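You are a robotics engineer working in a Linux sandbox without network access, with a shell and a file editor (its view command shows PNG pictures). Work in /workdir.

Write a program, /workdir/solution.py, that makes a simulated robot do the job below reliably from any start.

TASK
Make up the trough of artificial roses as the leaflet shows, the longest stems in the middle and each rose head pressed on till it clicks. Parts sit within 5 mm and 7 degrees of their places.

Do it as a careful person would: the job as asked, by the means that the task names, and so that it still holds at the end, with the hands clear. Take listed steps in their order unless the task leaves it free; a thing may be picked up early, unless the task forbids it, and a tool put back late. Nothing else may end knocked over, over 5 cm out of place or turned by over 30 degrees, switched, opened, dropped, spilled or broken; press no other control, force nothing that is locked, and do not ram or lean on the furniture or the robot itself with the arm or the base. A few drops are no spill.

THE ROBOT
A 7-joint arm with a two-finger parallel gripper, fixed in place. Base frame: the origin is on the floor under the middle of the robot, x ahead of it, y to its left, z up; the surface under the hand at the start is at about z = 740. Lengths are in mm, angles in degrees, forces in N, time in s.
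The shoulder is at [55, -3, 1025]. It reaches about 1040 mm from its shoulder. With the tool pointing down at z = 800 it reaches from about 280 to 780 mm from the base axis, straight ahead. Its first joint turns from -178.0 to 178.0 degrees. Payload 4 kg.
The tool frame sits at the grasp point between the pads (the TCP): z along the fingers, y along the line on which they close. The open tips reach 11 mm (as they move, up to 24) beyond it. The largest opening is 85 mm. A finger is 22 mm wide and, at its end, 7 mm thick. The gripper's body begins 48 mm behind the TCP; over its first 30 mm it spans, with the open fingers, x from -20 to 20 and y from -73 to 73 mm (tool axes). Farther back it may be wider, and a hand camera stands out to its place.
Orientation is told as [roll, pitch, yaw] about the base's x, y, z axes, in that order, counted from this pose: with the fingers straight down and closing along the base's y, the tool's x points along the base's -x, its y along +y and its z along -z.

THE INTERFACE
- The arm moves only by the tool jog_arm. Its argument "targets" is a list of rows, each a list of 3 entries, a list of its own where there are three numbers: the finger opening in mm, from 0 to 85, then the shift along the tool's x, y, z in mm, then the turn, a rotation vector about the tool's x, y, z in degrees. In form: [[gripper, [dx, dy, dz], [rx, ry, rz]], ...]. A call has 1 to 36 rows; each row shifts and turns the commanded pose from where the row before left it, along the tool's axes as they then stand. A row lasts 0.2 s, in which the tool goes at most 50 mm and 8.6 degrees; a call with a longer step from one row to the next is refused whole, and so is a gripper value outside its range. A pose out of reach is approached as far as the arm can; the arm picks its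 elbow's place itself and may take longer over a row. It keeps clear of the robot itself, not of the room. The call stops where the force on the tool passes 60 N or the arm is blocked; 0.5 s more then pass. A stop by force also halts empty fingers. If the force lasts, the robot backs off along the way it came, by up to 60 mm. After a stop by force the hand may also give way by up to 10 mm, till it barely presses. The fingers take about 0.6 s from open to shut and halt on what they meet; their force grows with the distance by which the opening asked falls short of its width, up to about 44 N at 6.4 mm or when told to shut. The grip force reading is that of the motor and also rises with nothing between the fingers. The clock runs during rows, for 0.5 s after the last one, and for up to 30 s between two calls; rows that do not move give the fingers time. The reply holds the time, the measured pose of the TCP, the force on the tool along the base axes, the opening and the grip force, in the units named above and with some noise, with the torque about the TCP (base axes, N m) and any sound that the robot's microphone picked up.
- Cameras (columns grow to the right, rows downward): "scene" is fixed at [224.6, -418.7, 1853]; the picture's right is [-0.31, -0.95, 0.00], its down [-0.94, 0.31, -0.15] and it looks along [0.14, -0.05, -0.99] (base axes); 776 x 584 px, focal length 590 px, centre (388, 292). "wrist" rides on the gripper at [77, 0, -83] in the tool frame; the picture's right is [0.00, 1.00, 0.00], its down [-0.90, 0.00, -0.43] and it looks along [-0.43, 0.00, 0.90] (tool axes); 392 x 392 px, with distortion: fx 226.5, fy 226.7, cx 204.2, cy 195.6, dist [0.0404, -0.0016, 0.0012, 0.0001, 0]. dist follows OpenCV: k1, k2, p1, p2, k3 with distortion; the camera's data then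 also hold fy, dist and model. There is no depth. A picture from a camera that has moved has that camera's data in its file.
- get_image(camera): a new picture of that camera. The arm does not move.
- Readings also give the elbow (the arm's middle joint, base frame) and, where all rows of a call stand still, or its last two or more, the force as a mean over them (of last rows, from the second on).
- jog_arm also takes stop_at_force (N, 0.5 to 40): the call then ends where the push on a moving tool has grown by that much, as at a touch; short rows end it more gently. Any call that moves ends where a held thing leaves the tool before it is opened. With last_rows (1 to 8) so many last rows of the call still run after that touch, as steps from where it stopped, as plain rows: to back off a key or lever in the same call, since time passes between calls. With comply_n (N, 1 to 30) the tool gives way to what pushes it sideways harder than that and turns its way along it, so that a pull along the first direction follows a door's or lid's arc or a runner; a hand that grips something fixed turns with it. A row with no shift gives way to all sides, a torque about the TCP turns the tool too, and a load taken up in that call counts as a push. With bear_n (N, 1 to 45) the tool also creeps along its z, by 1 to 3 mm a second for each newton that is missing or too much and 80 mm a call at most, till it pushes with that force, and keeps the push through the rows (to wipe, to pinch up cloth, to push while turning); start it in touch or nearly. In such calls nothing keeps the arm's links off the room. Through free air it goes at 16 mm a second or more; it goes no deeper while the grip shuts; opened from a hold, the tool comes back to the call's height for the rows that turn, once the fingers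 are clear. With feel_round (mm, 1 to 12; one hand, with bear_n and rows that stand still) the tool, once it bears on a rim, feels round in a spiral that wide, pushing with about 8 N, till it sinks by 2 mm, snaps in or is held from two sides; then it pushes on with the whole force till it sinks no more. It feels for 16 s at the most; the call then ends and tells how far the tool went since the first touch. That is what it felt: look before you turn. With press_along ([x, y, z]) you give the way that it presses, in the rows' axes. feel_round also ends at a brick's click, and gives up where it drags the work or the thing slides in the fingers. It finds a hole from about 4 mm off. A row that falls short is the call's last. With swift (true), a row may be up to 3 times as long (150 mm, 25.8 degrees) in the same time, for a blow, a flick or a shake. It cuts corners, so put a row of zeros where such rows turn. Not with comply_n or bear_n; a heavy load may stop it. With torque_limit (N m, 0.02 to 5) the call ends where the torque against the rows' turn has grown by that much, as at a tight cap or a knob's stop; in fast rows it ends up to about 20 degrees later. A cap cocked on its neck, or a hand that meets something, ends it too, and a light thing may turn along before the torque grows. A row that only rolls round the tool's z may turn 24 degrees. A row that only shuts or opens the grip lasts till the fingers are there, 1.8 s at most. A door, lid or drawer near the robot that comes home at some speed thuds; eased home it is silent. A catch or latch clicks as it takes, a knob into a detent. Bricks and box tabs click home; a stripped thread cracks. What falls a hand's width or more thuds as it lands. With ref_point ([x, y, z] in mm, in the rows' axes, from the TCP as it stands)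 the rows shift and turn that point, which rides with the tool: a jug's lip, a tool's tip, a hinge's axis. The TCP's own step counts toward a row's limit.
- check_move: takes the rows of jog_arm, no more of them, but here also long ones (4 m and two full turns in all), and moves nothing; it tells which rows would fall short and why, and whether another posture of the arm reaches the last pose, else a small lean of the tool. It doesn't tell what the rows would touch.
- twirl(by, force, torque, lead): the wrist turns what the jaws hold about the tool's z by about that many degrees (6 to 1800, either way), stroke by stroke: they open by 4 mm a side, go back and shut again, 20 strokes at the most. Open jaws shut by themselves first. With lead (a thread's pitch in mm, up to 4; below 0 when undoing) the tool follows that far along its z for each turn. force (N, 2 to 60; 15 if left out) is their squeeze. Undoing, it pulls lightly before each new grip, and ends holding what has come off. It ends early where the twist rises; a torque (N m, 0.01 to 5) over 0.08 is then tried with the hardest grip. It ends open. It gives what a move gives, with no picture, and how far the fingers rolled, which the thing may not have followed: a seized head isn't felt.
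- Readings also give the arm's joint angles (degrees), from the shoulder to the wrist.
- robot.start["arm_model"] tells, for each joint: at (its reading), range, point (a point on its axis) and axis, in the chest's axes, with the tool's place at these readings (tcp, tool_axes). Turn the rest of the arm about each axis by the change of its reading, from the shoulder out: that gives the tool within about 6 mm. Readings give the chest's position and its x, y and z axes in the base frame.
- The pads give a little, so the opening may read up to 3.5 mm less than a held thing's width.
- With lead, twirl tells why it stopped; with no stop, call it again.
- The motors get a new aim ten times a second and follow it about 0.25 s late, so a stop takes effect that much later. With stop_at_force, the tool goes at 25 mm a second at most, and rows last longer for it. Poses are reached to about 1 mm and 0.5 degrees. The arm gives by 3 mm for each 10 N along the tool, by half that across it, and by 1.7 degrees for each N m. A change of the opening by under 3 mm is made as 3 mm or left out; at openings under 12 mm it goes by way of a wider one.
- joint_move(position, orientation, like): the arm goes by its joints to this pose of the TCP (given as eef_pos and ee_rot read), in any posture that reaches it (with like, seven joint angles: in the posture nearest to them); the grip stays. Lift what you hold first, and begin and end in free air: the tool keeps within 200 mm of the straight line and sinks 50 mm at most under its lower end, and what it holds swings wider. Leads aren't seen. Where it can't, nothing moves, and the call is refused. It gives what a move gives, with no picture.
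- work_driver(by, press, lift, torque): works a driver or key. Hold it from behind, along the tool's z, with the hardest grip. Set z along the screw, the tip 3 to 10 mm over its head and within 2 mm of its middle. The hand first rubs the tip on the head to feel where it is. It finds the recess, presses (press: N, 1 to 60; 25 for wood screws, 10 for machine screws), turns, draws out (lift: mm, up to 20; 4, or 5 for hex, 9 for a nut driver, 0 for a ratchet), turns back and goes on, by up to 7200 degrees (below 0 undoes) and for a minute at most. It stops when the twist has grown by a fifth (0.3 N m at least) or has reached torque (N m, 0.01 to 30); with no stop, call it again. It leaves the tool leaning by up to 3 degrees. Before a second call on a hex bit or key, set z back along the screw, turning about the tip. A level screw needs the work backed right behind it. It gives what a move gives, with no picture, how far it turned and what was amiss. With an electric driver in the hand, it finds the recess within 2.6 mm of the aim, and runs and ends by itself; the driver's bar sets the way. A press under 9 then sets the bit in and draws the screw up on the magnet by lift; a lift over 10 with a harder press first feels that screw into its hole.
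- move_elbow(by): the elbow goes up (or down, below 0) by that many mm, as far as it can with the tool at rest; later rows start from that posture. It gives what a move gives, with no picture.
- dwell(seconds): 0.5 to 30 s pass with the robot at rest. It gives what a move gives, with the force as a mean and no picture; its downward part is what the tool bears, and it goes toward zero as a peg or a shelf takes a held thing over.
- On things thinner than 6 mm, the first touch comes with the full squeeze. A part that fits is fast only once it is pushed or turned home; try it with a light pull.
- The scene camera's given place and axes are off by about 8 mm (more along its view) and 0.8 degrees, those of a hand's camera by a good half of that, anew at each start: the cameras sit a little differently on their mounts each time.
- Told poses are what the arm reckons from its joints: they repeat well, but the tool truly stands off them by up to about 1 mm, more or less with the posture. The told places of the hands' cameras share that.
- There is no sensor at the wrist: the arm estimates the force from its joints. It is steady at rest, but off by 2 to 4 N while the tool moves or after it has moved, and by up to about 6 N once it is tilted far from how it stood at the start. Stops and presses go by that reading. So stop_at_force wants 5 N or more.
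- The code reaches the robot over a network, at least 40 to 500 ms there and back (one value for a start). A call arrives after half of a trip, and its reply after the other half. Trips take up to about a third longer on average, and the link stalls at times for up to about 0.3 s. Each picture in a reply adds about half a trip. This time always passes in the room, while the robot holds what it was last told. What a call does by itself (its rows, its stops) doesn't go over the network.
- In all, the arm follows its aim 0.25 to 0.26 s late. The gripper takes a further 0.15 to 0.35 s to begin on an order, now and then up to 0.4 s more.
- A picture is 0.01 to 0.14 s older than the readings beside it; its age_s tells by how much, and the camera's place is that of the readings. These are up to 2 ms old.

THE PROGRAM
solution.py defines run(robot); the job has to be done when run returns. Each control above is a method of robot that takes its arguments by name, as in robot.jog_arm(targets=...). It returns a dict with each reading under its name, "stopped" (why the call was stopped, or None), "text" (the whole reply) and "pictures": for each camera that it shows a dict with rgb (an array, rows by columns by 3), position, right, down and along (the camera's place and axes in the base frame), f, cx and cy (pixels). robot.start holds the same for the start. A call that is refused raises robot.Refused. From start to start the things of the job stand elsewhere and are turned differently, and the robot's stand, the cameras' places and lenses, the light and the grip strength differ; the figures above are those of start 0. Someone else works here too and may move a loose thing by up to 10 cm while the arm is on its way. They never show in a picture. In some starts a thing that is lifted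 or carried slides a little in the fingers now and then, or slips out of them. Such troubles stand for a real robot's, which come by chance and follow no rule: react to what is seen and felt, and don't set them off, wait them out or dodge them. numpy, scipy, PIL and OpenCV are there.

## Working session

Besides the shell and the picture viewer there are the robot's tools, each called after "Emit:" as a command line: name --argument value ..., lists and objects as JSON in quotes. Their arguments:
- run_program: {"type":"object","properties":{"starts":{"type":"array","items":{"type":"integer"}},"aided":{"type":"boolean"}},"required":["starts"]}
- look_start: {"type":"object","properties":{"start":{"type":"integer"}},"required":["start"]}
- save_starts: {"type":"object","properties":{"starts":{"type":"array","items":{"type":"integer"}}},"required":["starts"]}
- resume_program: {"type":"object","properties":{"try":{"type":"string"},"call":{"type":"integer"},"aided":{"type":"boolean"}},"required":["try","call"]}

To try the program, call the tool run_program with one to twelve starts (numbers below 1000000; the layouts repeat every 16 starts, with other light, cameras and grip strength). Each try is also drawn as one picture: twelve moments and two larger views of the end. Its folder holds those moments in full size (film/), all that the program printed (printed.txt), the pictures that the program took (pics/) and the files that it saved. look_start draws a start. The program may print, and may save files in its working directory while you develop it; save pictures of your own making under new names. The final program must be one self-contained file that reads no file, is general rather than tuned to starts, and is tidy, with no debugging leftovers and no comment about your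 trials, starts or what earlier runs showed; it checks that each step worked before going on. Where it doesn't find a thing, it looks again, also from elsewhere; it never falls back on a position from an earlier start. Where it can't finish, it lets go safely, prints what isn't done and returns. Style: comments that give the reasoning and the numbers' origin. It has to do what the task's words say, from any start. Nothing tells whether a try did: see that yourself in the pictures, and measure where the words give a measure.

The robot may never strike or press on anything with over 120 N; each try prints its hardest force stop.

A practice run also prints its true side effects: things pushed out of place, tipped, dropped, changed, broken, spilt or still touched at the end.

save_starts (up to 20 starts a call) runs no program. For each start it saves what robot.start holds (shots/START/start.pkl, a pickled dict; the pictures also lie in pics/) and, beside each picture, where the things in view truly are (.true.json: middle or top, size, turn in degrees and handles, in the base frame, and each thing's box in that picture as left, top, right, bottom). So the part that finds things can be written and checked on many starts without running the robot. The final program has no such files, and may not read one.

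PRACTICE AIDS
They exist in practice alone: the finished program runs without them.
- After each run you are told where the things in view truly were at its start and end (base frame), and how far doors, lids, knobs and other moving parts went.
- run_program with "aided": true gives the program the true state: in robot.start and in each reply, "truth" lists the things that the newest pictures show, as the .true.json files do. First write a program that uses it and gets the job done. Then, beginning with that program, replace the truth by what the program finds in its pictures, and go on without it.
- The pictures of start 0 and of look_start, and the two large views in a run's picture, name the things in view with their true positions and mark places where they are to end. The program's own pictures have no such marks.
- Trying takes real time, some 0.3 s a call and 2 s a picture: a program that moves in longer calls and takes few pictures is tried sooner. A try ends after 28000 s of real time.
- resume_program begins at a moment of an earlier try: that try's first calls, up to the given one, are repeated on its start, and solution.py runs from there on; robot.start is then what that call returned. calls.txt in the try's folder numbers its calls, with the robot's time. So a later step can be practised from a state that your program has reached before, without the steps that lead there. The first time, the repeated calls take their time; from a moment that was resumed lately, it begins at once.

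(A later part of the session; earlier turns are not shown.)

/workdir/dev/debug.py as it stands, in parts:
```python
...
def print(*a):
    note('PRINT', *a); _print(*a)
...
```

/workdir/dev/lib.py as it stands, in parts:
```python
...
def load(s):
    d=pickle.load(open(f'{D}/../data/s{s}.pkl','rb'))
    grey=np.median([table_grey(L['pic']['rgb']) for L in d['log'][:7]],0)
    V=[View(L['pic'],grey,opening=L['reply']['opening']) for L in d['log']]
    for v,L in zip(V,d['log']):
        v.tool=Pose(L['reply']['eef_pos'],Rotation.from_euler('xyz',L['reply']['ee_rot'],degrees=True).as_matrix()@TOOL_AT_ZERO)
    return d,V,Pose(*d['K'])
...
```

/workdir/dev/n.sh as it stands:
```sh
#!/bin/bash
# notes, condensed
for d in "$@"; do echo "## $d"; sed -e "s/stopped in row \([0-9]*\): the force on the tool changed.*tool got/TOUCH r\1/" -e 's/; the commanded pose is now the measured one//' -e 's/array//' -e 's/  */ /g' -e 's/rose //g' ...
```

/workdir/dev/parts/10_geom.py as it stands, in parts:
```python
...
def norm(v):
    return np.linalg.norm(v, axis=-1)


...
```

Emit:
run_program --starts '[3,4,5,12,13,14]' --aided true

```text
start 3: the program ran to its end; ended at 982 s after 626 calls; force stops 0; side effects: none; picture: runs/019_start3/film.png
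truly, at the start (base frame, mm): moss block middle [416.0, -351.0, 774.0], turned -19.0 degrees; moss block middle [483.0, -617.0, 774.0], turned -135.0 degrees; short stem middle [621.0, -82.0, 756.0], turned 88.0 degrees; medium stem middle [621.0, -202.0, 831.0], turned -135.0 degrees; long stem middle [625.0, -314.0, 845.0], turned -135.0 degrees; long stem middle [568.0, -255.0, 846.0], turned -135.0 degrees; medium stem middle [677.0, -259.0, 831.0], turned -135.0 degrees; short stem middle [491.0, -259.0, 765.0], turned -172.0 degrees; yellow rose head middle [254.0, -566.0, 787.0], turned -135.0 degrees; pink rose head middle [258.0, -675.0, 787.0], turned -135.0 degrees; white rose head middle [198.0, -509.0, 787.0], turned -135.0 degrees; white rose head middle [201.0, -619.0, 787.0], turned -135.0 degrees; pink rose head middle [145.0, -562.0, 787.0], turned -135.0 degrees; yellow rose head middle [311.0, -622.0, 787.0], turned -135.0 degrees; flower kit board middle [449.0, -449.0, 758.0], turned -135.0 degrees; flower trough middle [486.0, -486.0, 772.0], turned -135.0 degrees
truly, at the end (base frame, mm): moss block middle [540.0, -430.0, 782.0], turned -135.0 degrees; moss block middle [431.0, -540.0, 782.0], turned -134.0 degrees; short stem middle [397.0, -575.0, 835.0], turned -47.0 degrees; medium stem middle [432.0, -544.0, 850.0], turned -166.0 degrees; long stem middle [499.0, -467.0, 865.0], turned 99.0 degrees; long stem middle [465.0, -505.0, 866.0], turned 105.0 degrees; medium stem middle [540.0, -434.0, 850.0], turned 179.0 degrees; short stem middle [573.0, -393.0, 835.0], turned 86.0 degrees; yellow rose head middle [226.0, -562.0, 766.0], turned -116.0 degrees; pink rose head middle [258.0, -675.0, 787.0], turned -135.0 degrees;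 white rose head middle [198.0, -509.0, 787.0], turned -135.0 degrees; white rose head middle [201.0, -619.0, 787.0], turned -135.0 degrees; pink rose head middle [145.0, -562.0, 787.0], turned -135.0 degrees; yellow rose head middle [311.0, -622.0, 787.0], turned -135.0 degrees
Looking again, as the head does not go onto its stem.
Looking again, as the trough is not where it was.
Looking again, as the trough is not where it was.
Looking again, as the trough is not where it was.
Looking again, as the trough is not where it was.
Looking again, as the trough is not where it was.
pics 177 calls 626 cpu 44 wall 1302 clock 978.9

start 4: the program ran to its end; ended at 1781 s after 1149 calls; force stops 0; side effects: none; picture: runs/019_start4/film.png
truly, at the start (base frame, mm): moss block middle [368.0, -354.0, 774.0], turned -44.0 degrees; moss block middle [640.0, -504.0, 770.0], turned 101.0 degrees; short stem middle [565.0, -77.0, 815.0], turned -135.0 degrees; medium stem middle [621.0, -131.0, 831.0], turned -135.0 degrees; long stem middle [751.0, -266.0, 758.0], turned -116.0 degrees; long stem middle [568.0, -184.0, 846.0], turned -135.0 degrees; medium stem middle [707.0, -220.0, 767.0], turned -14.0 degrees; short stem middle [491.0, -143.0, 764.0], turned 22.0 degrees; yellow rose head middle [254.0, -495.0, 787.0], turned -135.0 degrees; pink rose head middle [258.0, -605.0, 787.0], turned -135.0 degrees; white rose head middle [198.0, -438.0, 787.0], turned -135.0 degrees; white rose head middle [201.0, -548.0, 787.0], turned -135.0 degrees; pink rose head middle [145.0, -491.0, 787.0], turned -135.0 degrees; yellow rose head middle [311.0, -552.0, 787.0], turned -135.0 degrees
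truly, at the end (base frame, mm): moss block middle [540.0, -359.0, 782.0], turned -135.0 degrees; moss block middle [431.0, -471.0, 782.0], turned 45.0 degrees; short stem middle [574.0, -320.0, 835.0], turned 44.0 degrees; medium stem middle [540.0, -364.0, 850.0], turned 177.0 degrees; long stem middle [363.0, -347.0, 759.0], turned 134.0 degrees; long stem middle [508.0, -393.0, 865.0], turned -50.0 degrees; medium stem middle [434.0, -468.0, 850.0], turned -54.0 degrees; short stem middle [397.0, -505.0, 835.0], turned -48.0 degrees; yellow rose head middle [254.0, -495.0, 787.0], turned -135.0 degrees; pink rose head middle [258.0, -605.0, 787.0], turned -135.0 degrees; white rose head middle [198.0, -438.0, 787.0], turned -135.0 degrees; white rose head middle [201.0, -548.0, 787.0], turned -135.0 degrees; pink rose head middle [145.0, -491.0, 787.0], turned -135.0 degrees; yellow rose head middle [311.0, -552.0, 787.0], turned -135.0 degrees
Looking again, as the moss block is not where it was.
Looking again, as the stem does not go into its hole.
Looking again, as the stem does not go into its hole.
Looking again, as the stem does not go into its hole.
Looking again, as the stem does not go into its hole.
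Looking again, as the trough is not where it was.
Looking again, as the trough is not where it was.
Looking again, as the trough is not where it was.
Looking again, as the trough is not where it was.
Looking again, as the trough is not where it was.
Looking again, as the trough is not where it was.
pics 363 calls 1149 cpu 143 wall 2387 clock 1774.8

start 5: the program ran to its end; ended at 1294 s after 1022 calls; force stops 0; side effects: none; picture: runs/019_start5/film.png
truly, at the start (base frame, mm): moss block middle [286.0, -416.0, 774.0], turned -146.0 degrees; moss block middle [377.0, -653.0, 774.0], turned -135.0 degrees; short stem middle [546.0, -131.0, 751.0], turned -42.0 degrees; medium stem middle [445.0, -111.0, 758.0], turned 160.0 degrees; long stem middle [519.0, -349.0, 845.0], turned -135.0 degrees; long stem middle [463.0, -292.0, 846.0], turned -135.0 degrees; medium stem middle [594.0, -336.0, 767.0], turned -117.0 degrees; short stem middle [372.0, -279.0, 765.0], turned -104.0 degrees; yellow rose head middle [148.0, -601.0, 787.0], turned -135.0 degrees; pink rose head middle [152.0, -711.0, 787.0], turned -135.0 degrees; white rose head middle [92.0, -544.0, 787.0], turned -135.0 degrees; white rose head middle [95.0, -654.0, 787.0], turned -135.0 degrees; pink rose head middle [39.0, -598.0, 787.0], turned -135.0 degrees; yellow rose head middle [205.0, -658.0, 787.0], turned -135.0 degrees; flower kit board middle [343.0, -484.0, 758.0], turned -135.0 degrees; flower trough middle [380.0, -521.0, 772.0], turned -135.0 degrees
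truly, at the end (base frame, mm): moss block middle [433.0, -467.0, 782.0], turned 45.0 degrees; moss block middle [325.0, -575.0, 782.0], turned -134.0 degrees; short stem middle [472.0, -434.0, 835.0], turned -154.0 degrees; medium stem middle [436.0, -465.0, 850.0], turned -55.0 degrees; long stem middle [519.0, -349.0, 845.0], turned -135.0 degrees; long stem middle [462.0, -293.0, 845.0], turned -135.0 degrees; medium stem middle [261.0, -378.0, 767.0], turned 120.0 degrees; short stem middle [292.0, -609.0, 835.0], turned -42.0 degrees; yellow rose head middle [148.0, -601.0, 787.0], turned -135.0 degrees; pink rose head middle [152.0, -711.0, 787.0], turned -135.0 degrees; white rose head middle [92.0, -544.0, 787.0], turned -135.0 degrees; white rose head middle [95.0, -654.0, 787.0], turned -135.0 degrees; pink rose head middle [39.0, -598.0, 787.0], turned -135.0 degrees; yellow rose head middle [205.0, -658.0, 787.0], turned -135.0 degrees
truly, parts that move: pedal bin lid turns from 0 (shut) to 94 (open) degrees: -0 at the start, -0 to -0 on the way, -0 at the end
Looking again, as the trough is not where it was.
Looking again, as the trough is not where it was.
Looking again, as the trough is not where it was.
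Looking again, as the trough is not where it was.
Looking again, as the stem does not go into its hole.
Looking again, as the stem does not go into its hole.
Looking again, as the stem does not go into its hole.
Looking again, as the trough is not where it was.
Looking again, as the stem does not go into its hole.
Looking again, as the trough is not where it was.
Looking again, as the trough is not where it was.
pics 327 calls 1022 cpu 98 wall 1817 clock 1289.5

start 12: the program ran to its end; ended at 1701 s after 905 calls; force stops 0; side effects: none; picture: runs/019_start12/film.png
truly, at the start (base frame, mm): moss block middle [566.0, -464.0, 770.0], turned -131.0 degrees; moss block middle [377.0, -582.0, 774.0], turned -135.0 degrees; short stem middle [459.0, -112.0, 815.0], turned -135.0 degrees; medium stem middle [515.0, -167.0, 831.0], turned -135.0 degrees; long stem middle [665.0, -261.0, 758.0], turned -91.0 degrees; long stem middle [549.0, -236.0, 783.0], turned 103.0 degrees; medium stem middle [637.0, -170.0, 754.0], turned -85.0 degrees; short stem middle [379.0, -217.0, 765.0], turned 73.0 degrees; yellow rose head middle [148.0, -530.0, 787.0], turned -135.0 degrees; pink rose head middle [152.0, -640.0, 787.0], turned -135.0 degrees; white rose head middle [92.0, -474.0, 787.0], turned -135.0 degrees; white rose head middle [95.0, -583.0, 787.0], turned -135.0 degrees; pink rose head middle [39.0, -527.0, 787.0], turned -135.0 degrees; yellow rose head middle [205.0, -587.0, 787.0], turned -135.0 degrees; flower trough middle [380.0, -450.0, 772.0], turned -135.0 degrees; flower kit board middle [343.0, -414.0, 758.0], turned -135.0 degrees
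truly, at the end (base frame, mm): moss block middle [324.0, -506.0, 782.0], turned -135.0 degrees; moss block middle [435.0, -396.0, 782.0], turned -135.0 degrees; short stem middle [469.0, -356.0, 835.0], turned 32.0 degrees; medium stem middle [435.0, -399.0, 851.0], turned 150.0 degrees; long stem middle [253.0, -340.0, 759.0], turned -66.0 degrees; long stem middle [549.0, -236.0, 783.0], turned 103.0 degrees; medium stem middle [325.0, -510.0, 850.0], turned -172.0 degrees; short stem middle [291.0, -540.0, 835.0], turned -64.0 degrees; yellow rose head middle [148.0, -530.0, 787.0], turned -135.0 degrees; pink rose head middle [152.0, -640.0, 787.0], turned -135.0 degrees; white rose head middle [95.0, -583.0, 787.0], turned -135.0 degrees; pink rose head middle [39.0, -527.0, 787.0], turned -135.0 degrees; yellow rose head middle [205.0, -587.0, 787.0], turned -135.0 degrees; flower trough middle [380.0, -450.0, 772.0], turned -135.0 degrees; flower kit board middle [343.0, -414.0, 758.0], turned -135.0 degrees
Looking again, as the trough is not where it was.
Looking again, as the trough is not where it was.
Looking again, as the trough is not where it was.
Looking again, as the trough is not where it was.
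Looking again, as the trough is not where it was.
Looking again, as the trough is not where it was.
pics 248 calls 905 cpu 117 wall 2041 clock 1686.4

start 13: the program ran to its end; ended at 1740 s after 1069 calls; force stops 0; side effects: none; picture: runs/019_start13/film.png
truly, at the start (base frame, mm): moss block middle [368.0, -241.0, 774.0], turned 54.0 degrees; moss block middle [602.0, -536.0, 765.0], turned -154.0 degrees; short stem middle [530.0, -42.0, 815.0], turned -135.0 degrees; medium stem middle [585.0, -96.0, 831.0], turned -135.0 degrees; long stem middle [720.0, -228.0, 764.0], turned 104.0 degrees; long stem middle [532.0, -149.0, 846.0], turned -135.0 degrees; medium stem middle [691.0, -161.0, 767.0], turned -140.0 degrees; short stem middle [477.0, -95.0, 815.0], turned -135.0 degrees; yellow rose head middle [219.0, -460.0, 787.0], turned -135.0 degrees; pink rose head middle [223.0, -569.0, 787.0], turned -135.0 degrees; white rose head middle [163.0, -403.0, 787.0], turned -135.0 degrees; white rose head middle [166.0, -513.0, 787.0], turned -135.0 degrees; pink rose head middle [110.0, -456.0, 787.0], turned -135.0 degrees; yellow rose head middle [276.0, -516.0, 787.0], turned -135.0 degrees; flower trough middle [450.0, -380.0, 772.0], turned -135.0 degrees; flower kit board middle [414.0, -343.0, 758.0], turned -135.0 degrees
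truly, at the end (base frame, mm): moss block middle [506.0, -325.0, 782.0], turned 44.0 degrees; moss block middle [397.0, -434.0, 782.0], turned 45.0 degrees; short stem middle [358.0, -474.0, 835.0], turned 144.0 degrees; medium stem middle [503.0, -328.0, 850.0], turned 144.0 degrees; long stem middle [322.0, -243.0, 766.0], turned 157.0 degrees; long stem middle [470.0, -365.0, 865.0], turned 162.0 degrees; medium stem middle [400.0, -432.0, 850.0], turned -48.0 degrees; short stem middle [540.0, -290.0, 835.0], turned 127.0 degrees; yellow rose head middle [219.0, -460.0, 787.0], turned -135.0 degrees; pink rose head middle [223.0, -569.0, 787.0], turned -135.0 degrees; white rose head middle [163.0, -403.0, 787.0], turned -135.0 degrees; white rose head middle [166.0, -513.0, 787.0], turned -135.0 degrees; pink rose head middle [110.0, -456.0, 787.0], turned -135.0 degrees; yellow rose head middle [276.0, -516.0, 787.0], turned -135.0 degrees; flower trough middle [450.0, -380.0, 772.0], turned -135.0 degrees; flower kit board middle [414.0, -343.0, 758.0], turned -135.0 degrees
Looking again, as the trough is not where it was.
Looking again, as the trough is not where it was.
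Looking again, as the trough is not where it was.
Looking again, as the trough is not where it was.
Looking again, as the trough is not where it was.
Looking again, as the trough is not where it was.
pics 275 calls 1069 cpu 201 wall 2342 clock 1727.7

start 14: the program ran to its end; ended at 1535 s after 927 calls; force stops 0; side effects: none; picture: runs/019_start14/film.png
truly, at the start (base frame, mm): moss block middle [360.0, -336.0, 774.0], turned 153.0 degrees; moss block middle [625.0, -512.0, 770.0], turned 173.0 degrees; short stem middle [530.0, -112.0, 815.0], turned -135.0 degrees; medium stem middle [585.0, -167.0, 831.0], turned -135.0 degrees; long stem middle [593.0, -280.0, 845.0], turned -79.0 degrees; long stem middle [538.0, -276.0, 759.0], turned -139.0 degrees; medium stem middle [642.0, -223.0, 831.0], turned -135.0 degrees; short stem middle [477.0, -166.0, 815.0], turned -135.0 degrees; yellow rose head middle [219.0, -530.0, 787.0], turned -135.0 degrees; pink rose head middle [223.0, -640.0, 787.0], turned -135.0 degrees; white rose head middle [163.0, -474.0, 787.0], turned -135.0 degrees; white rose head middle [166.0, -583.0, 787.0], turned -135.0 degrees; pink rose head middle [110.0, -527.0, 787.0], turned -135.0 degrees; yellow rose head middle [276.0, -587.0, 787.0], turned -135.0 degrees; flower kit board middle [414.0, -414.0, 758.0], turned -135.0 degrees; flower trough middle [450.0, -450.0, 772.0], turned -135.0 degrees
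truly, at the end (base frame, mm): moss block middle [504.0, -395.0, 782.0], turned 45.0 degrees; moss block middle [396.0, -505.0, 782.0], turned 45.0 degrees; short stem middle [539.0, -362.0, 835.0], turned 160.0 degrees; medium stem middle [508.0, -395.0, 850.0], turned -86.0 degrees; long stem middle [465.0, -428.0, 865.0], turned 42.0 degrees; long stem middle [326.0, -338.0, 759.0], turned 155.0 degrees; medium stem middle [394.0, -509.0, 850.0], turned 161.0 degrees; short stem middle [363.0, -542.0, 835.0], turned -89.0 degrees; yellow rose head middle [219.0, -530.0, 787.0], turned -135.0 degrees; pink rose head middle [223.0, -640.0, 787.0], turned -135.0 degrees; white rose head middle [163.0, -474.0, 787.0], turned -135.0 degrees; white rose head middle [166.0, -583.0, 787.0], turned -135.0 degrees; pink rose head middle [110.0, -527.0, 787.0], turned -135.0 degrees; yellow rose head middle [276.0, -587.0, 787.0], turned -135.0 degrees; flower trough middle [450.0, -450.0, 772.0], turned -135.0 degrees; flower kit board middle [414.0, -414.0, 758.0], turned -135.0 degrees
Looking again, as the trough is not where it was.
Looking again, as the trough is not where it was.
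Looking again, as the long stem is not where it was.
Looking again, as the trough is not where it was.
Looking again, as the trough is not where it was.
Looking again, as the trough is not where it was.
pics 263 calls 927 cpu 181 wall 1978 clock 1523.8
```

```bash
cd /workdir; cat > dev/f.sh <<'EOF'
#!/bin/bash
# notes around setbacks: f.sh RUN LINES_BEFORE MAX
/workdir/dev/n.sh $1 | grep -v "grip .* inf None" | grep -B${2:-5} "PRINT Look" | cut -c1-150 | head -${3:-40}
EOF
chmod +x dev/f.sh; dev/f.sh 019_start3 16 20;  dev/f.sh 019_start4 17 38 | tail -19; dev/f.sh 019_start5 5 13; dev/f.sh 019_start12 4 11
```

```text
[396|p97] gauge 59 yellow head err[ 1.1 -0.4 -0.4] t0.8/1 q0.89 tip moved [-2.1 -0.3 -0.7] [ 0.1 -0.8 -0. ]
[398|p98] gauge 60 yellow head err[ 5.9 -1.1 -5.1] t2.4/1 q0.88 tip moved [-3.4 -0.1 6. ] [ 0.1 -2.4 -0. ]
[398|p98] measure 61 [97, 98] trough err[ 0.3 -0.7 0.5] t0.0/0 q0.97 moved 0.8
[398|p98] measure 62 [97, 98] short stem err[ 3. -3.1 1.1] t2.9/0 q0.62 moved 3.9
[403|p99] jog_arm TOUCH r7 [ 2. -2. 2.] [574.2, -392.3, 933.6] 42.4 []
[403|p99] lower left 9.4 force [ 1.9 -2.2 2.5]
[407|p100] gauge 63 yellow head err[ 9.2 -1.3 -10.9] t1.8/4 q0.88 tip moved [-3.2 -0.3 6.3] [ 0.1 -2.4 -0. ]
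[409|p101] gauge 64 yellow head err[ 9.3 -1.1 -11.5] t0.3/6 q0.88 tip moved [-0.2 -0. -0. ] [ 0. -0.1 -0. ]
[409|p101] measure 65 [100, 101] trough err[ 0.2 -0.4 0.6] t0.0/0 q0.93 moved 0.3
[409|p101] measure 66 [100, 101] short stem err[ 2.3 -1.8 1.1] t2.2/0 q0.84 moved 2.7
[414|p102] lower left -0.7 force [ 0.5 -0.4 2.2]
[418|p103] gauge 67 yellow head err[ 8.8 -0.4 -11.5] t0.3/6 q0.88 tip moved [0.2 0. 0.1] [-0. 0.1 -0. ]
[420|p104] gauge 68 yellow head err[ 9.2 -0.6 -10.6] t0.1/6 q0.88 tip moved [-0.2 0. -0.1] [-0. -0.1 0. ]
[420|p104] measure 69 [103, 104] trough err[ 0.2 -0.1 0.6] t0.0/0 q0.89 moved 0.3
[420|p104] measure 70 [103, 104] short stem err[ 1.9 -2.6 1.2] t3.1/0 q0.83 moved 2.7
[425|p105] lower left -0.1 force [ 1.7 -0.4 0.2]
[426|p105] PRINT Looking again, as the head does not go onto its stem.
[434|p106] lower left 0.2 force [ 0.3 -1.4 1.5]
[474|p120] measure FAILED 71 [111, 112, 113, 114, 115, 116, 117, 118, 119, 120] trough [ 462.6 -470.3 771.4] t0.0
[474|p120] survey table 739.4 missing ['yellow head', 'pink head', 'white head', 'white head', 'pink head', 'yellow head'] 
[257|p74] measure 34 [73, 74] trough err[-0.7 -0.7 0.1] t0.0/0 q1.00 moved 0.2
[261|p75] jog_arm TOUCH r9 [-0. 2. 0.] [404.4, -496.4, 924.7] 6.8 []
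[261|p75] lower left 24.4 force [-0.3 1.7 0. ]
[264|p76] gauge 35 short stem err[-8. -7.3 -9.9] t0.6/4 q0.91 tip moved [0.6 0.2 0.3] [-0. 0.3 0. ]
[266|p77] gauge 36 short stem err[ -9.4 -8.2 -10.7] t0.4/4 q0.89 tip moved [-0.2 -0.2 1.9] [ 0.1 -0.3 -0.1]
[266|p77] measure 37 [76, 77] trough err[-1. -0.8 0.1] t0.0/0 q1.00 moved 0.3
[270|p78] jog_arm TOUCH r9 [-0. 0. -1.] [405.7, -495.0, 924.6] 6.8 []
[270|p78] lower left 22.7 force [-0.3 0.4 -1.2]
[271|p78] PRINT Looking again, as the stem does not go into its hole.
--
[348|p106] grip short stem 31.0 (([ -8., 6., 117.]), 58) (34,) 0.1s
[352|p107] measure 41 [105, 106, 107, 107, 107] short stem err[-1.2 -0.6 -2.3] t81.3/81 q0.90 moved 0.4
[360|p108] gauge 42 short stem err[14.6 -5.5 5.8] t15.7/6 q0.87 tip moved [-23.2 0.6 23.5] [ -0.1 -15.6 0.1]
[363|p109] gauge 43 short stem err[15.4 -5.6 -0.7] t0.2/9 q0.96 tip moved [ 1.1 -0. 1.5] [ 0. 0. -0.]
[363|p109] measure 44 [108, 109] trough err[-0.9 -0.2 0. ] t0.0/0 q0.68 moved 0.4
[368|p110] jog_arm TOUCH r6 [-1. 1. 0.] [383.7, -501.8, 925.1] 6.8 []
[368|p110] lower left 33.2 force [-0.7 0.7 0. ]
[372|p111] gauge 45 short stem err[16.6 -1.7 -0.2] t0.2/9 q0.84 tip moved [-0.3 0.1 0.3] [-0. -0.1 0. ]
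[374|p112] gauge 46 short stem err[17. -2.1 -0.4] t0.5/9 q0.84 tip moved [-0.9 -0. 0.7] [-0. -0.4 0. ]
[200|p57] jog_arm TOUCH r8 [ 2. -2. 1.] [416.8, -464.2, 936.2] 6.6 []
[200|p57] lower left 24.5 force [ 1.5 -2.1 0.8]
[203|p58] gauge 32 medium stem err[13. -4.1 -8.8] t2.7/3 q0.94 tip moved [-6. 0.1 6.6] [-0. -2.8 0. ]
[206|p59] gauge 33 medium stem err[15.5 -5.7 -9.1] t1.4/6 q1.00 tip moved [-3.3 0. 3.3] [-0. -1.4 0. ]
[206|p59] measure FAILED 34 [58, 59] trough err[ 0.8 0.4 -0.6] t0.0/0
[206|p59] PRINT Looking again, as the trough is not where it was.
[216|p60] lower left -0.3 force [0.2 1.3 1.1]
[262|p78] measure FAILED 35 [69, 70, 71, 72, 73, 74, 75, 76, 77, 78] trough [ 358.8 -504.2 771.1] t0.0
[262|p78] survey table 739.1 missing ['medium stem', 'long stem', 'long stem', 'medium stem', 'yellow head', 'pink head', 'white head', 'white head', 
[262|p78] PRINT Looking again, as the trough is not where it was.
[306|p96] measure FAILED 37 [87, 88, 89, 90, 91, 92, 93, 94, 95, 96] trough [ 359.8 -505.1 771.1] t0.0
[306|p96] survey table 739.1 missing ['medium stem', 'long stem', 'long stem', 'medium stem', 'yellow head', 'pink head', 'white head', 'white head', 
[306|p96] PRINT Looking again, as the trough is not where it was.
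[348|p86] measure 48 [84, 85, 86, 86, 86] long stem err[ 2.3 -2.6 3.7] t96.1/96 q0.99 moved 0.2
[357|p87] gauge 49 long stem err[-1.6 -3.4 -1.7] t0.2/0 q0.93 tip moved [1. 0.2 3.3] [-0. 0. 0.2]
[360|p88] gauge 50 long stem err[ 0.2 -4.3 -3.6] t0.4/1 q1.03 tip moved [ 0.7 -0. 3. ] [ 0. -0. 0.1]
[360|p88] measure FAILED 51 [87, 88] trough err[-0.7 -0.7 -0.3] t0.0/0
[360|p88] PRINT Looking again, as the trough is not where it was.
--
[478|p121] measure 57 [119, 120, 121, 121, 121] long stem err[-2.6 1.2 3.9] t96.4/96 q1.00 moved 0.3
[485|p122] gauge 58 long stem err[-1.2 -4.1 -2.2] t0.2/0 q0.93 tip moved [ 0.8 -0. 3. ] [0. 0.1 0.1]
[487|p123] gauge 59 long stem err[ 0.4 -4.9 -3.4] t0.1/0 q1.05 tip moved [ 0.5 -0.1 2.9] [ 0. -0.1 0. ]
[487|p123] measure FAILED 60 [122, 123] trough err[-0.5 -0.9 -0.7] t0.0/0
[487|p123] PRINT Looking again, as the trough is not where it was.
```

```bash
cd /workdir; cat > dev/slides.py <<'EOF'
import pickle,numpy as np,sys,glob
from scipy.spatial.transform import Rotation
Z=np.diag([-1.,1,-1])
for f in sys.argv[1:]:
    d=pickle.load(open(f'/workdir/runs/{f}/log.pkl','rb')); prev=None; holds=0; out=[]
    for c,n,tr,r in d['track']:
        if r['clock'] is None or not tr: continue
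        if r['grip_force']<15 or r['opening']<3: prev=None; continue
        R=Rotation.from_euler('xyz',r['ee_rot'],degrees=True).as_matrix()@Z
        word='stem' if r['opening']<15 else 'head' if r['opening']<46 else 'block'
        T=[t for t in tr if word in t['name']]
        if not T: continue
        loc=[(np.array(t['centre'])-r['eef_pos'])@R for t in T]
        k=int(np.argmin([np.linalg.norm(l-(prev[1] if prev else 0)) for l in loc])); l=loc[k]
        if np.linalg.norm(l)>100: continue
        if prev is None: holds+=1; c0=c
        elif 2.5<np.linalg.norm(l-prev[1])<40: out.append(f"  {c} (grip {c0}) {word} d_tool{(l-prev[1]).round(0)} world{(R@(l-prev[1])).round(0)} tilt {T[k]['tilt']} z {prev[2]}->{r['eef_pos'][2]}")
        prev=(c,l,r['eef_pos'][2])
    print(f,'holds',holds); print('\n'.join(out[:14]))
EOF
python3 dev/slides.py 019_start3 019_start4 019_start5 019_start12 019_start13 019_start14 016_start8 016_start10; grep -l "left the tool" runs/01[69]*/notes.txt
```

```text
019_start3 holds 12
  263 (grip 255) stem d_tool[ 1. -0.  5.] world[-0. -0. -5.] tilt 1 z 962.0->954.8
  357 (grip 350) stem d_tool[2. 0. 5.] world[ 0.  0. -5.] tilt 1 z 1004.0->991.8
  421 (grip 390) head d_tool[0. 1. 5.] world[ 0.  1. -5.] tilt 8 z 965.4->957.4
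019_start4 holds 17
  356 (grip 355) stem d_tool[-1. -0.  4.] world[ 0.  1. -4.] tilt 76 z 780.4->821.1
019_start5 holds 11

019_start12 holds 19
  326 (grip 325) stem d_tool[ 4.  1. 40.] world[  1.   1. -40.] tilt 90 z 785.7->825.7
019_start13 holds 27
  98 (grip 86) block d_tool[-1. -0. -3.] world[2. 1. 2.] tilt 7 z 867.2->836.0
  436 (grip 434) stem d_tool[ 6. -2. 16.] world[ -1.   6. -17.] tilt 111 z 822.5->826.9
  439 (grip 434) stem d_tool[-1.  0. -4.] world[ 0. -1.  4.] tilt 108 z 826.6->817.6
  440 (grip 434) stem d_tool[ -4.   0. -11.] world[ 0. -3. 11.] tilt 98 z 817.6->792.8
  457 (grip 456) stem d_tool[ 8. -0. 19.] world[  2.   3. -21.] tilt 110 z 783.7->824.3
  460 (grip 456) stem d_tool[-2.  0. -3.] world[-1. -1.  3.] tilt 109 z 829.3->822.8
  461 (grip 456) stem d_tool[ -3.  -0. -12.] world[-2. -0. 12.] tilt 99 z 822.8->796.8
019_start14 holds 18

016_start8 holds 7

016_start10 holds 7
```

```bash
cd /workdir && ls dev dev/parts runs | head -100 && wc -l dev/parts/*.py && cat dev/build.sh && cat dev/parts/00_head.py dev/parts/10_geom.py dev/parts/20_arm.py
```

```text
dev:
base0.py
build.sh
debug.py
ed.py
f.sh
lib.py
mont.py
n.sh
parts
resume.txt
slides.py
tab.py
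tr.py

dev/parts:
00_head.py
10_geom.py
20_arm.py
30_view.py
40_eye.py
50_things.py
55_scene.py
60_job.py

runs:
002_start13
004_start0
005_start0
006_start1
007_start12
007_start4
008_start10
008_start13
008_start21
008_start27
008_start7
008_start8
009_start8
010_start11
010_start12
010_start13
010_start14
010_start3
010_start4
010_start5
010_start9
011_start14
012_start0
013_start0
013_start4
013_start8
014_start1
014_start8
015_start0
015_start1
015_start13
015_start3
015_start4
015_start8
016_start10
016_start12
016_start13
016_start14
016_start3
016_start4
016_start5
016_start8
017_start3
018_start3
019_start12
019_start13
019_start14
019_start3
019_start4
019_start5
   17 dev/parts/00_head.py
  152 dev/parts/10_geom.py
  266 dev/parts/20_arm.py
  283 dev/parts/30_view.py
  171 dev/parts/40_eye.py
  462 dev/parts/50_things.py
  230 dev/parts/55_scene.py
  343 dev/parts/60_job.py
 1924 total
#!/bin/bash
cd /workdir; cat dev/parts/*.py > solution.py
[ "$1" = final ] || cat dev/debug.py >> solution.py
python3 -m py_compile solution.py && wc -l solution.py
"""Makes up the rose trough in the leaflet's order.

Moss blocks go into the two bays, stems into the moss from the outside in (short, medium, long),
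and the heads onto them (yellow, pink, white). Everything is measured with the hand camera, whose
mount is calibrated first. Every move is planned against a model of what the pictures showed.
Lengths are in mm, angles in degrees, forces in N; places are in the base frame unless stated.
"""
import contextlib
import copy
import itertools

import cv2
import numpy as np
from scipy import ndimage
from scipy.spatial import cKDTree
from scipy.spatial.transform import Rotation


# ---------------------------------------------------------------------------------------------
# Geometry
# ---------------------------------------------------------------------------------------------
EX, EY, UP = np.eye(3)
TOOL_AT_ZERO = np.diag([-1.0, 1.0, -1.0])       # the tool's axes where ee_rot reads 0, 0, 0


def norm(v):
    return np.linalg.norm(v, axis=-1)


def unit(v):
    v = np.asarray(v, float)
    return v / np.maximum(norm(v), 1e-9)[..., None]


def level(v):
    """The horizontal part of a vector."""
    return np.asarray(v, float) * [1, 1, 0]


def heading(degrees):
    return np.array([np.cos(np.radians(degrees)), np.sin(np.radians(degrees)), 0.0])


def angle(a, b):
    return np.degrees(np.arccos(np.clip(np.sum(unit(a) * unit(b), axis=-1), -1, 1)))


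def turn(axis, degrees):
    return Rotation.from_rotvec(unit(axis) * degrees, degrees=True).as_matrix()


def axes(z, x_hint):
    """A rotation with the given z whose x lies as near to x_hint as it can."""
    z = unit(z)
    if norm(np.cross(z, unit(x_hint))) < 1e-4:
        x_hint = EX if abs(z[0]) < 0.9 else EY
    y = unit(np.cross(z, x_hint))
    return np.column_stack([np.cross(y, z), y, z])


class Pose:
    """A rigid placement: origin p, and axes as the columns of R."""

    def __init__(self, p=(0, 0, 0), R=None):
        self.p = np.array(p, float)
        self.R = np.eye(3) if R is None else np.array(R, float)

    x = property(lambda self: self.R[:, 0])
    y = property(lambda self: self.R[:, 1])
    z = property(lambda self: self.R[:, 2])

    def __matmul__(self, other):
        return Pose(self.p + self.R @ other.p, self.R @ other.R)

    def __call__(self, points):
        return np.asarray(points, float) @ self.R.T + self.p

    def local(self, points):
        return (np.asarray(points, float) - self.p) @ self.R

    def inverse(self):
        return Pose(-self.R.T @ self.p, self.R.T)

    def shifted(self, by):
        return Pose(self.p + by, self.R)

    def nudged(self, step):
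        """Moved by step[:3] (mm) and turned by step[3:] (degrees) along its own axes."""
        return self @ Pose(step[:3], Rotation.from_rotvec(step[3:6], degrees=True).as_matrix())

    def turn_to(self, other):
        return Rotation.from_matrix(self.R.T @ other.R).as_rotvec(degrees=True)

    def steps_to(self, other, length, degrees):
        """Even steps to another pose, of at most that length and turn."""
        spin = self.turn_to(other)
        count = max(1, int(np.ceil(max(norm(other.p - self.p) / length, norm(spin) / degrees))))
        return [Pose(self.p + t * (other.p - self.p), self.nudged(np.r_[0, 0, 0, t * spin]).R)
                for t in np.arange(1, count + 1) / count]


class Box:
    def __init__(self, pose, size):
        self.pose, self.half = pose, np.array(size, float) / 2

    def distance(self, points):
        out = np.abs(self.pose.local(points)) - self.half
        return norm(np.maximum(out, 0)) + np.minimum(out.max(axis=-1), 0)


class Rod:
    """All that lies within radius of the segment from a to b."""

    def __init__(self, a, b, radius):
        self.a, self.span, self.radius = np.array(a, float), np.subtract(b, a), radius

    def distance(self, points):
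        rel = points - self.a
        t = np.clip(rel @ self.span / max(self.span @ self.span, 1e-9), 0, 1)
        return norm(rel - t[..., None] * self.span) - self.radius


class Drum:
    """A cylinder round the pose's z, from the height low to high."""

    def __init__(self, pose, low, high, radius):
        self.pose, self.half = pose.shifted(pose.z * (low + high) / 2), np.array([radius, (high - low) / 2])

    def distance(self, points):
        local = self.pose.local(points)
        out = np.stack([norm(local[..., :2]), np.abs(local[..., 2])], axis=-1) - self.half
        return norm(np.maximum(out, 0)) + np.minimum(out.max(axis=-1), 0)


class Cloud:
    """All that lies within radius of any of the points."""

    def __init__(self, points, radius):
        self.points, self.tree, self.radius = points, cKDTree(points), radius

    def distance(self, points):
        """Exact up to 120, which is all that matters; beyond, it tells no more than the truth."""
        outside = norm(points - points.clip(self.tree.mins, self.tree.maxes))
        return np.minimum(self.tree.query(points, distance_upper_bound=120)[0], outside.clip(120)) - self.radius


class Slab:
    """All that lies under the height z."""

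    def __init__(self, z):
        self.z = z

    def distance(self, points):
        return points[..., 2] - self.z


def distance(shapes, points):
    return np.min([shape.distance(points) for shape in shapes], axis=0)


def shapes_of(things):
    return [shape for thing in things for shape in thing.shapes()]


def crowd_middle(points, radius):
    """The middle of the fullest neighbourhood of that radius."""
    cells = 12.0 * np.unique(np.rint(np.array(points) / 12), axis=0)
    near = max(cKDTree(cells).query_ball_point(cells, radius), key=len)
    return np.percentile(cells[near], (2, 98), axis=0).mean(axis=0)

# ---------------------------------------------------------------------------------------------
# The arm: reach, clearance, paths
# ---------------------------------------------------------------------------------------------
OPEN = 85.0


class Setback(Exception):
    """A step did not go as planned; the caller looks again and tries anew."""


def finger_tip(opening):
    """How far the tips reach beyond the TCP: they swing on 57.5 mm links, from 11 to 24 mm."""
    return np.sqrt(57.5 ** 2 - (37 - (OPEN - opening) / 2) ** 2) - 33


def hand_balls(opening, mount):
    """Balls (x, y, z, radius in the tool frame) that cover fingers, gripper, camera and wrist."""
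    half, tip = opening / 2, finger_tip(opening)
    side = [(x, half + 3.7, tip - back, 3.7) for x in (-7.3, 0, 7.3) for back in (3.7, 11, 18, 26, 34)]
    side += [(x, half + y, tip, 0) for x in (-11, 11) for y in (0, 7)]
    side += [(x, half + y, tip - back, r) for x in (-5, 5) for y, back, r in ((8, 20, 6), (11, 33, 8))]
    inner, outer = np.array([half + 8, tip - 44.5]), np.array([half + 25.5, tip - 51])
    knuckle = np.array([55 + 7 * opening / OPEN, -63 - 24 * opening / OPEN])
    for t in (0, 0.33, 0.66, 1):
        side += [(x, *(inner + t * ([13, -77] - inner)), 7.5) for x in (-12, 0, 12)]
        side.append((0, *(outer + t * (knuckle - outer)), 11))
    side += [(0, 20, -68, 21), (0, 40, -80, 16), (62, 24, -160, 26)]
    middle = [(0, 0, -68, 21), (0, 0, -100, 41), (0, 0, -128, 42), (0, 0, -165, 49), (0, 0, -205, 49),
              (0, 0, -255, 52), (0, 0, -310, 58), (62, 0, -160, 26), (55, 0, -120, 18),
              (*mount((0, 0, -10)), 23)]
    side = np.array(side, float)
    return np.vstack([side, side * [1, -1, 1, 1], middle])


class Arm:
    """Moves the tool along checked paths, with the elbow up and the wrist bent one way."""

    def __init__(self, robot):
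        self.robot = robot
        self.reply = robot.start
        self.aim = self.pose                    # the commanded pose, from which rows count
        self.opening = OPEN                     # the commanded opening
        self.load = None                        # balls of the held thing, in the tool frame
        self.sounds = ""
        self.rng = np.random.default_rng(0)
        model = robot.start["arm_model"]
        joints = np.array(model["point"]) + robot.start["chest position"]
        self.shoulder = np.array([*joints[0, :2], joints[1, 2]])
        self.upper, self.fore = norm(joints[3] - joints[1]), norm(joints[5] - joints[3])
        self.hand = norm(np.array(model["tcp"]) - model["point"][5])
        self.mount = NOMINAL_MOUNT              # the hand camera in the tool frame

    # ---- readings
    @property
    def pose(self):
        rotation = Rotation.from_euler("xyz", self.reply["ee_rot"], degrees=True).as_matrix()
        return Pose(self.reply["eef_pos"], rotation @ TOOL_AT_ZERO)

    @property
    def force(self):
        return np.array(self.reply["force"], float)

    @property
    def gap(self):
        return self.reply["opening"]

    # ---- kinematics, for arrays of places p and tool directions z
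    def _links(self, p, z):
        """Elbow, wrist, the shoulder's distance to it, and the axes of the elbow and wrist joints."""
        wrist = p - self.hand * z
        reach = norm(wrist - self.shoulder)
        out = unit(wrist - self.shoulder)
        hinge = unit(np.cross(UP, out))
        along = np.clip((reach ** 2 + self.upper ** 2 - self.fore ** 2) / (2 * reach), 0, self.upper)
        elbow = (self.shoulder + along[..., None] * out
                 + np.sqrt(self.upper ** 2 - along ** 2)[..., None] * np.cross(out, hinge))
        return elbow, wrist, reach, hinge, unit(np.cross(wrist - elbow, z))

    def roll(self, p, R):
        """The last joint's angle."""
        pitch = self._links(p, R[..., 2])[4]
        return np.degrees(np.arctan2(np.sum(pitch * R[..., 0], -1), -np.sum(pitch * R[..., 1], -1)))

    def with_roll(self, p, z, roll):
        """The tool's axes for a direction and an angle of the last joint."""
        pitch = self._links(p, z)[4]
        across, roll = np.cross(z, pitch), np.radians(roll)[..., None]
        x = np.sin(roll) * pitch + np.cos(roll) * across
        return np.stack([x, np.cross(z, x), z], axis=-1)

    def ease(self, p, R):
        """How far poses keep from the joints' limits and from postures in which joints race.

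        Those are a straight elbow or wrist and an upright upper arm. Below 0 is ruled out. The
        unit is about a degree; 2 mm of reach count as one.
        """
        z = R[..., 2]
        elbow, wrist, reach, hinge, pitch = self._links(p, z)
        bend = angle(wrist - elbow, z)
        lean = 90 - angle(elbow - self.shoulder, level(wrist - self.shoulder))
        return np.min([(self.upper + self.fore - 9 - reach) / 2, (reach - 290) / 2, lean - 7,
                       (norm(level(wrist - self.shoulder)) - 220) / 2, bend - 22, 113 - bend,
                       125 - angle(hinge, pitch), 160 - np.abs(self.roll(p, R))], axis=0)

    def gaps(self, p, R, shapes, opening=None, load=None):
        """For each pose and shape, the least distance from hand, forearm and load to it."""
        balls = hand_balls(self.opening if opening is None else opening, self.mount)
        if load is not None:
            balls = np.vstack([balls, load])
        elbow, wrist = self._links(p, R[..., 2])[:2]
        forearm = wrist[:, None] + np.array([0.2, 0.4, 0.7])[:, None] * (elbow - wrist)[:, None]
        centres = np.concatenate([p[:, None] + balls[:, :3] @ R.transpose(0, 2, 1), forearm], axis=1)
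        radii = np.r_[balls[:, 3], 55, 55, 55]
        # A ball that stays over 40 from a shape in all these poses needs no closer look.
        middles = centres.mean(axis=0)
        extents = norm(centres - middles).max(axis=0) + radii + 40
        gaps = np.full((len(p), len(shapes)), 40.0)
        for k, shape in enumerate(shapes):
            near = shape.distance(middles) < extents
            if near.any():
                gaps[:, k] = (shape.distance(centres[:, near]) - radii[near]).min(axis=1, initial=40)
        return gaps

    def clearance(self, p, R, shapes, opening=None, load=None):
        return self.gaps(p, R, shapes, opening, load).min(axis=1)

    # ---- paths
    def _node(self, pose):
        return np.r_[pose.p, pose.z, self.roll(pose.p, pose.R)]

    @staticmethod
    def _length(a, b):
        """The length of a leg; a degree counts as the 3 mm that it moves the hand's far parts."""
        return norm(a[..., :3] - b[..., :3]) + 3 * angle(a[..., 3:6], b[..., 3:6]) + 1.5 * np.abs(a[..., 6] - b[..., 6])

    def effort(self, p, R, start=None):
        """How long the ways to these poses are, from start or from where the tool is."""
        nodes = np.concatenate([p, R[..., 2], self.roll(p, R)[..., None]], axis=-1)
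        return self._length(self._node(start or self.aim), nodes)

    def _leg(self, a, b, spacing):
        """Poses from node a to node b. The last joint turns evenly, so it never meets its stop."""
        t = np.linspace(0, 1, 2 + int(self._length(a, b) / spacing))[:, None]
        nodes = a + t * (b - a)
        p, z = nodes[:, :3], unit(nodes[:, 3:6])
        return p, self.with_roll(p, z, nodes[:, 6])

    def plan(self, goal, shapes, margin):
        """Nodes of a short free path to goal, or None."""
        first, last = self._node(self.aim), self._node(goal)
        ends_p, ends_R = np.array([self.aim.p, goal.p]), np.array([self.aim.R, goal.R])
        tight = self.gaps(ends_p, ends_R, shapes, load=self.load)
        stiff = min(self.ease(ends_p, ends_R).min() - 1, 0)

        def free(a, b):
            p, R = self._leg(a, b, 14)
            if self.ease(p, R).min() < stiff:
                return False
            # Where an end is itself tight, the margin grows from what it has: steeply up to 0, then slowly.
            away = norm(p[:, None] - ends_p)[..., None]
            need = np.minimum(tight + 0.6 * away, np.maximum(tight, 0) + 0.12 * away).min(axis=1) - 1
            return all(np.all(self.gaps(p[k::4], R[k::4], shapes, load=self.load) >= need[k::4].clip(max=margin))
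                       for k in (2, 0, 1, 3) if len(p) > k)

        def cost(route):
            return sum(self._length(a, b) + 40 for a, b in zip(route, route[1:]))

        def stray(node, spread):
            shift = np.r_[self.rng.normal(0, spread, 2), abs(self.rng.normal(0, spread))]
            lean = node[3:6] + self.rng.normal(0, spread / 500, 3) - self.rng.uniform(0, spread / 100) * UP
            return np.r_[node[:3] + shift, unit(lean), np.clip(node[6] + self.rng.normal(0, spread / 4), -150, 150)]

        def moved(node, by):
            return np.r_[node[:3] + by, node[3:]]

        if free(first, last):
            return [first, last]
        routes = []
        for rise in (25, 60, 110, 170):
            top = max(first[2], last[2]) + rise
            routes += [[first, moved(first, (top - first[2]) * UP), moved(last, (top - last[2]) * UP), last],
                       [first, moved(first, -rise * first[3:6]), moved(last, -rise * last[3:6]), last]]
        routes += [[first, stray(first + self.rng.uniform() * (last - first), 90), last] for _ in range(60)]
        for route in sorted(routes, key=cost):
            if all(free(a, b) for a, b in zip(route, route[1:])):
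                return route
        # No simple route: grow a tree of free legs from either end until they can be joined.
        trees = [[[first]], [[last]]]
        for k in range(700):
            mine, other = trees[k % 2], trees[1 - k % 2]
            branch = mine[self.rng.integers(len(mine))]
            node = stray(branch[-1], self.rng.choice([30, 60, 120]))
            if not free(branch[-1], node):
                continue
            mine.append(branch + [node])
            for twig in sorted(other, key=lambda b: self._length(b[-1], node))[:2]:
                if free(node, twig[-1]):
                    route = (mine[-1] + twig[::-1])[::-1 if k % 2 else 1]
                    short = [0]
                    while short[-1] < len(route) - 1:
                        short.append(next(j for j in range(len(route) - 1, short[-1], -1)
                                          if j == short[-1] + 1 or free(route[short[-1]], route[j])))
                    return [route[j] for j in short]
        return None

    # ---- moves
    def _take(self, reply):
        self.reply = reply
        self.sounds += "".join(line for line in reply["text"].splitlines() if line.startswith("heard"))

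    def follow(self, poses, **options):
        """Runs one row for each pose; gives the reason if the call was stopped."""
        for at in range(0, len(poses), 36):
            rows, last = [], self.aim
            for pose in poses[at:at + 36]:
                rows.append([self.opening, last.local(pose.p).tolist(), last.turn_to(pose).tolist()])
                last = pose
            self._take(self.robot.jog_arm(targets=rows, **options))
            self.aim = last
            if self.reply["stopped"] or "out of reach" in self.reply["text"]:
                self.aim = self.pose
                return self.reply["stopped"] or "fell short"
        return None

    def line(self, goal, step=25.0, **options):
        """Moves straight to goal by rows of at most step mm."""
        return self.follow(self.aim.steps_to(goal, step, 6), **options)

    def travel(self, goal, shapes, must=True):
        """Goes to goal round the shapes; tells whether there was a way."""
        route = self.plan(goal, shapes, 18) or self.plan(goal, shapes, 9)
        if route is None:
            if must:
                raise Setback("there is no free way")
            return False
        poses = []
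        for a, b in zip(route, route[1:]):
            leg = [Pose(*pose) for pose in zip(*self._leg(a, b, 5))]
            kept = [leg[0]]
            for pose, after in zip(leg[1:], leg[2:]):
                if norm(after.p - kept[-1].p) > 42 or norm(kept[-1].turn_to(after)) > 8:
                    kept.append(pose)
            # The arm follows 0.25 s late; a row at rest keeps it from cutting the corner.
            poses += kept[1:] + [leg[-1], leg[-1]]
        poses.pop()
        # The elbow swings out as the wrist goes round the base, so it is raised every 30 degrees.
        wrists = np.array([level(pose.p - self.hand * pose.z - self.shoulder) for pose in [self.aim] + poses])
        swing = np.cumsum(angle(wrists[:-1], wrists[1:]))
        stage = np.floor(swing / (swing[-1] + 0.01) * np.ceil(swing[-1] / 30))
        for k in np.unique(stage):
            stopped = self.follow([pose for pose, s in zip(poses, stage) if s == k])
            self.raise_elbow()
            if stopped:
                raise Setback(f"a move ended early: {stopped}")
        return True

    def raise_elbow(self):
        """Brings the elbow back over the arm's plane, where the reach model has it."""
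        if norm(self._links(self.aim.p, self.aim.z)[0] - self.reply["elbow"]) > 35:
            with contextlib.suppress(self.robot.Refused):
                self._take(self.robot.move_elbow(by=150.0))

    def grip(self, opening):
        self.opening = float(opening)
        return self.follow([self.aim])
```

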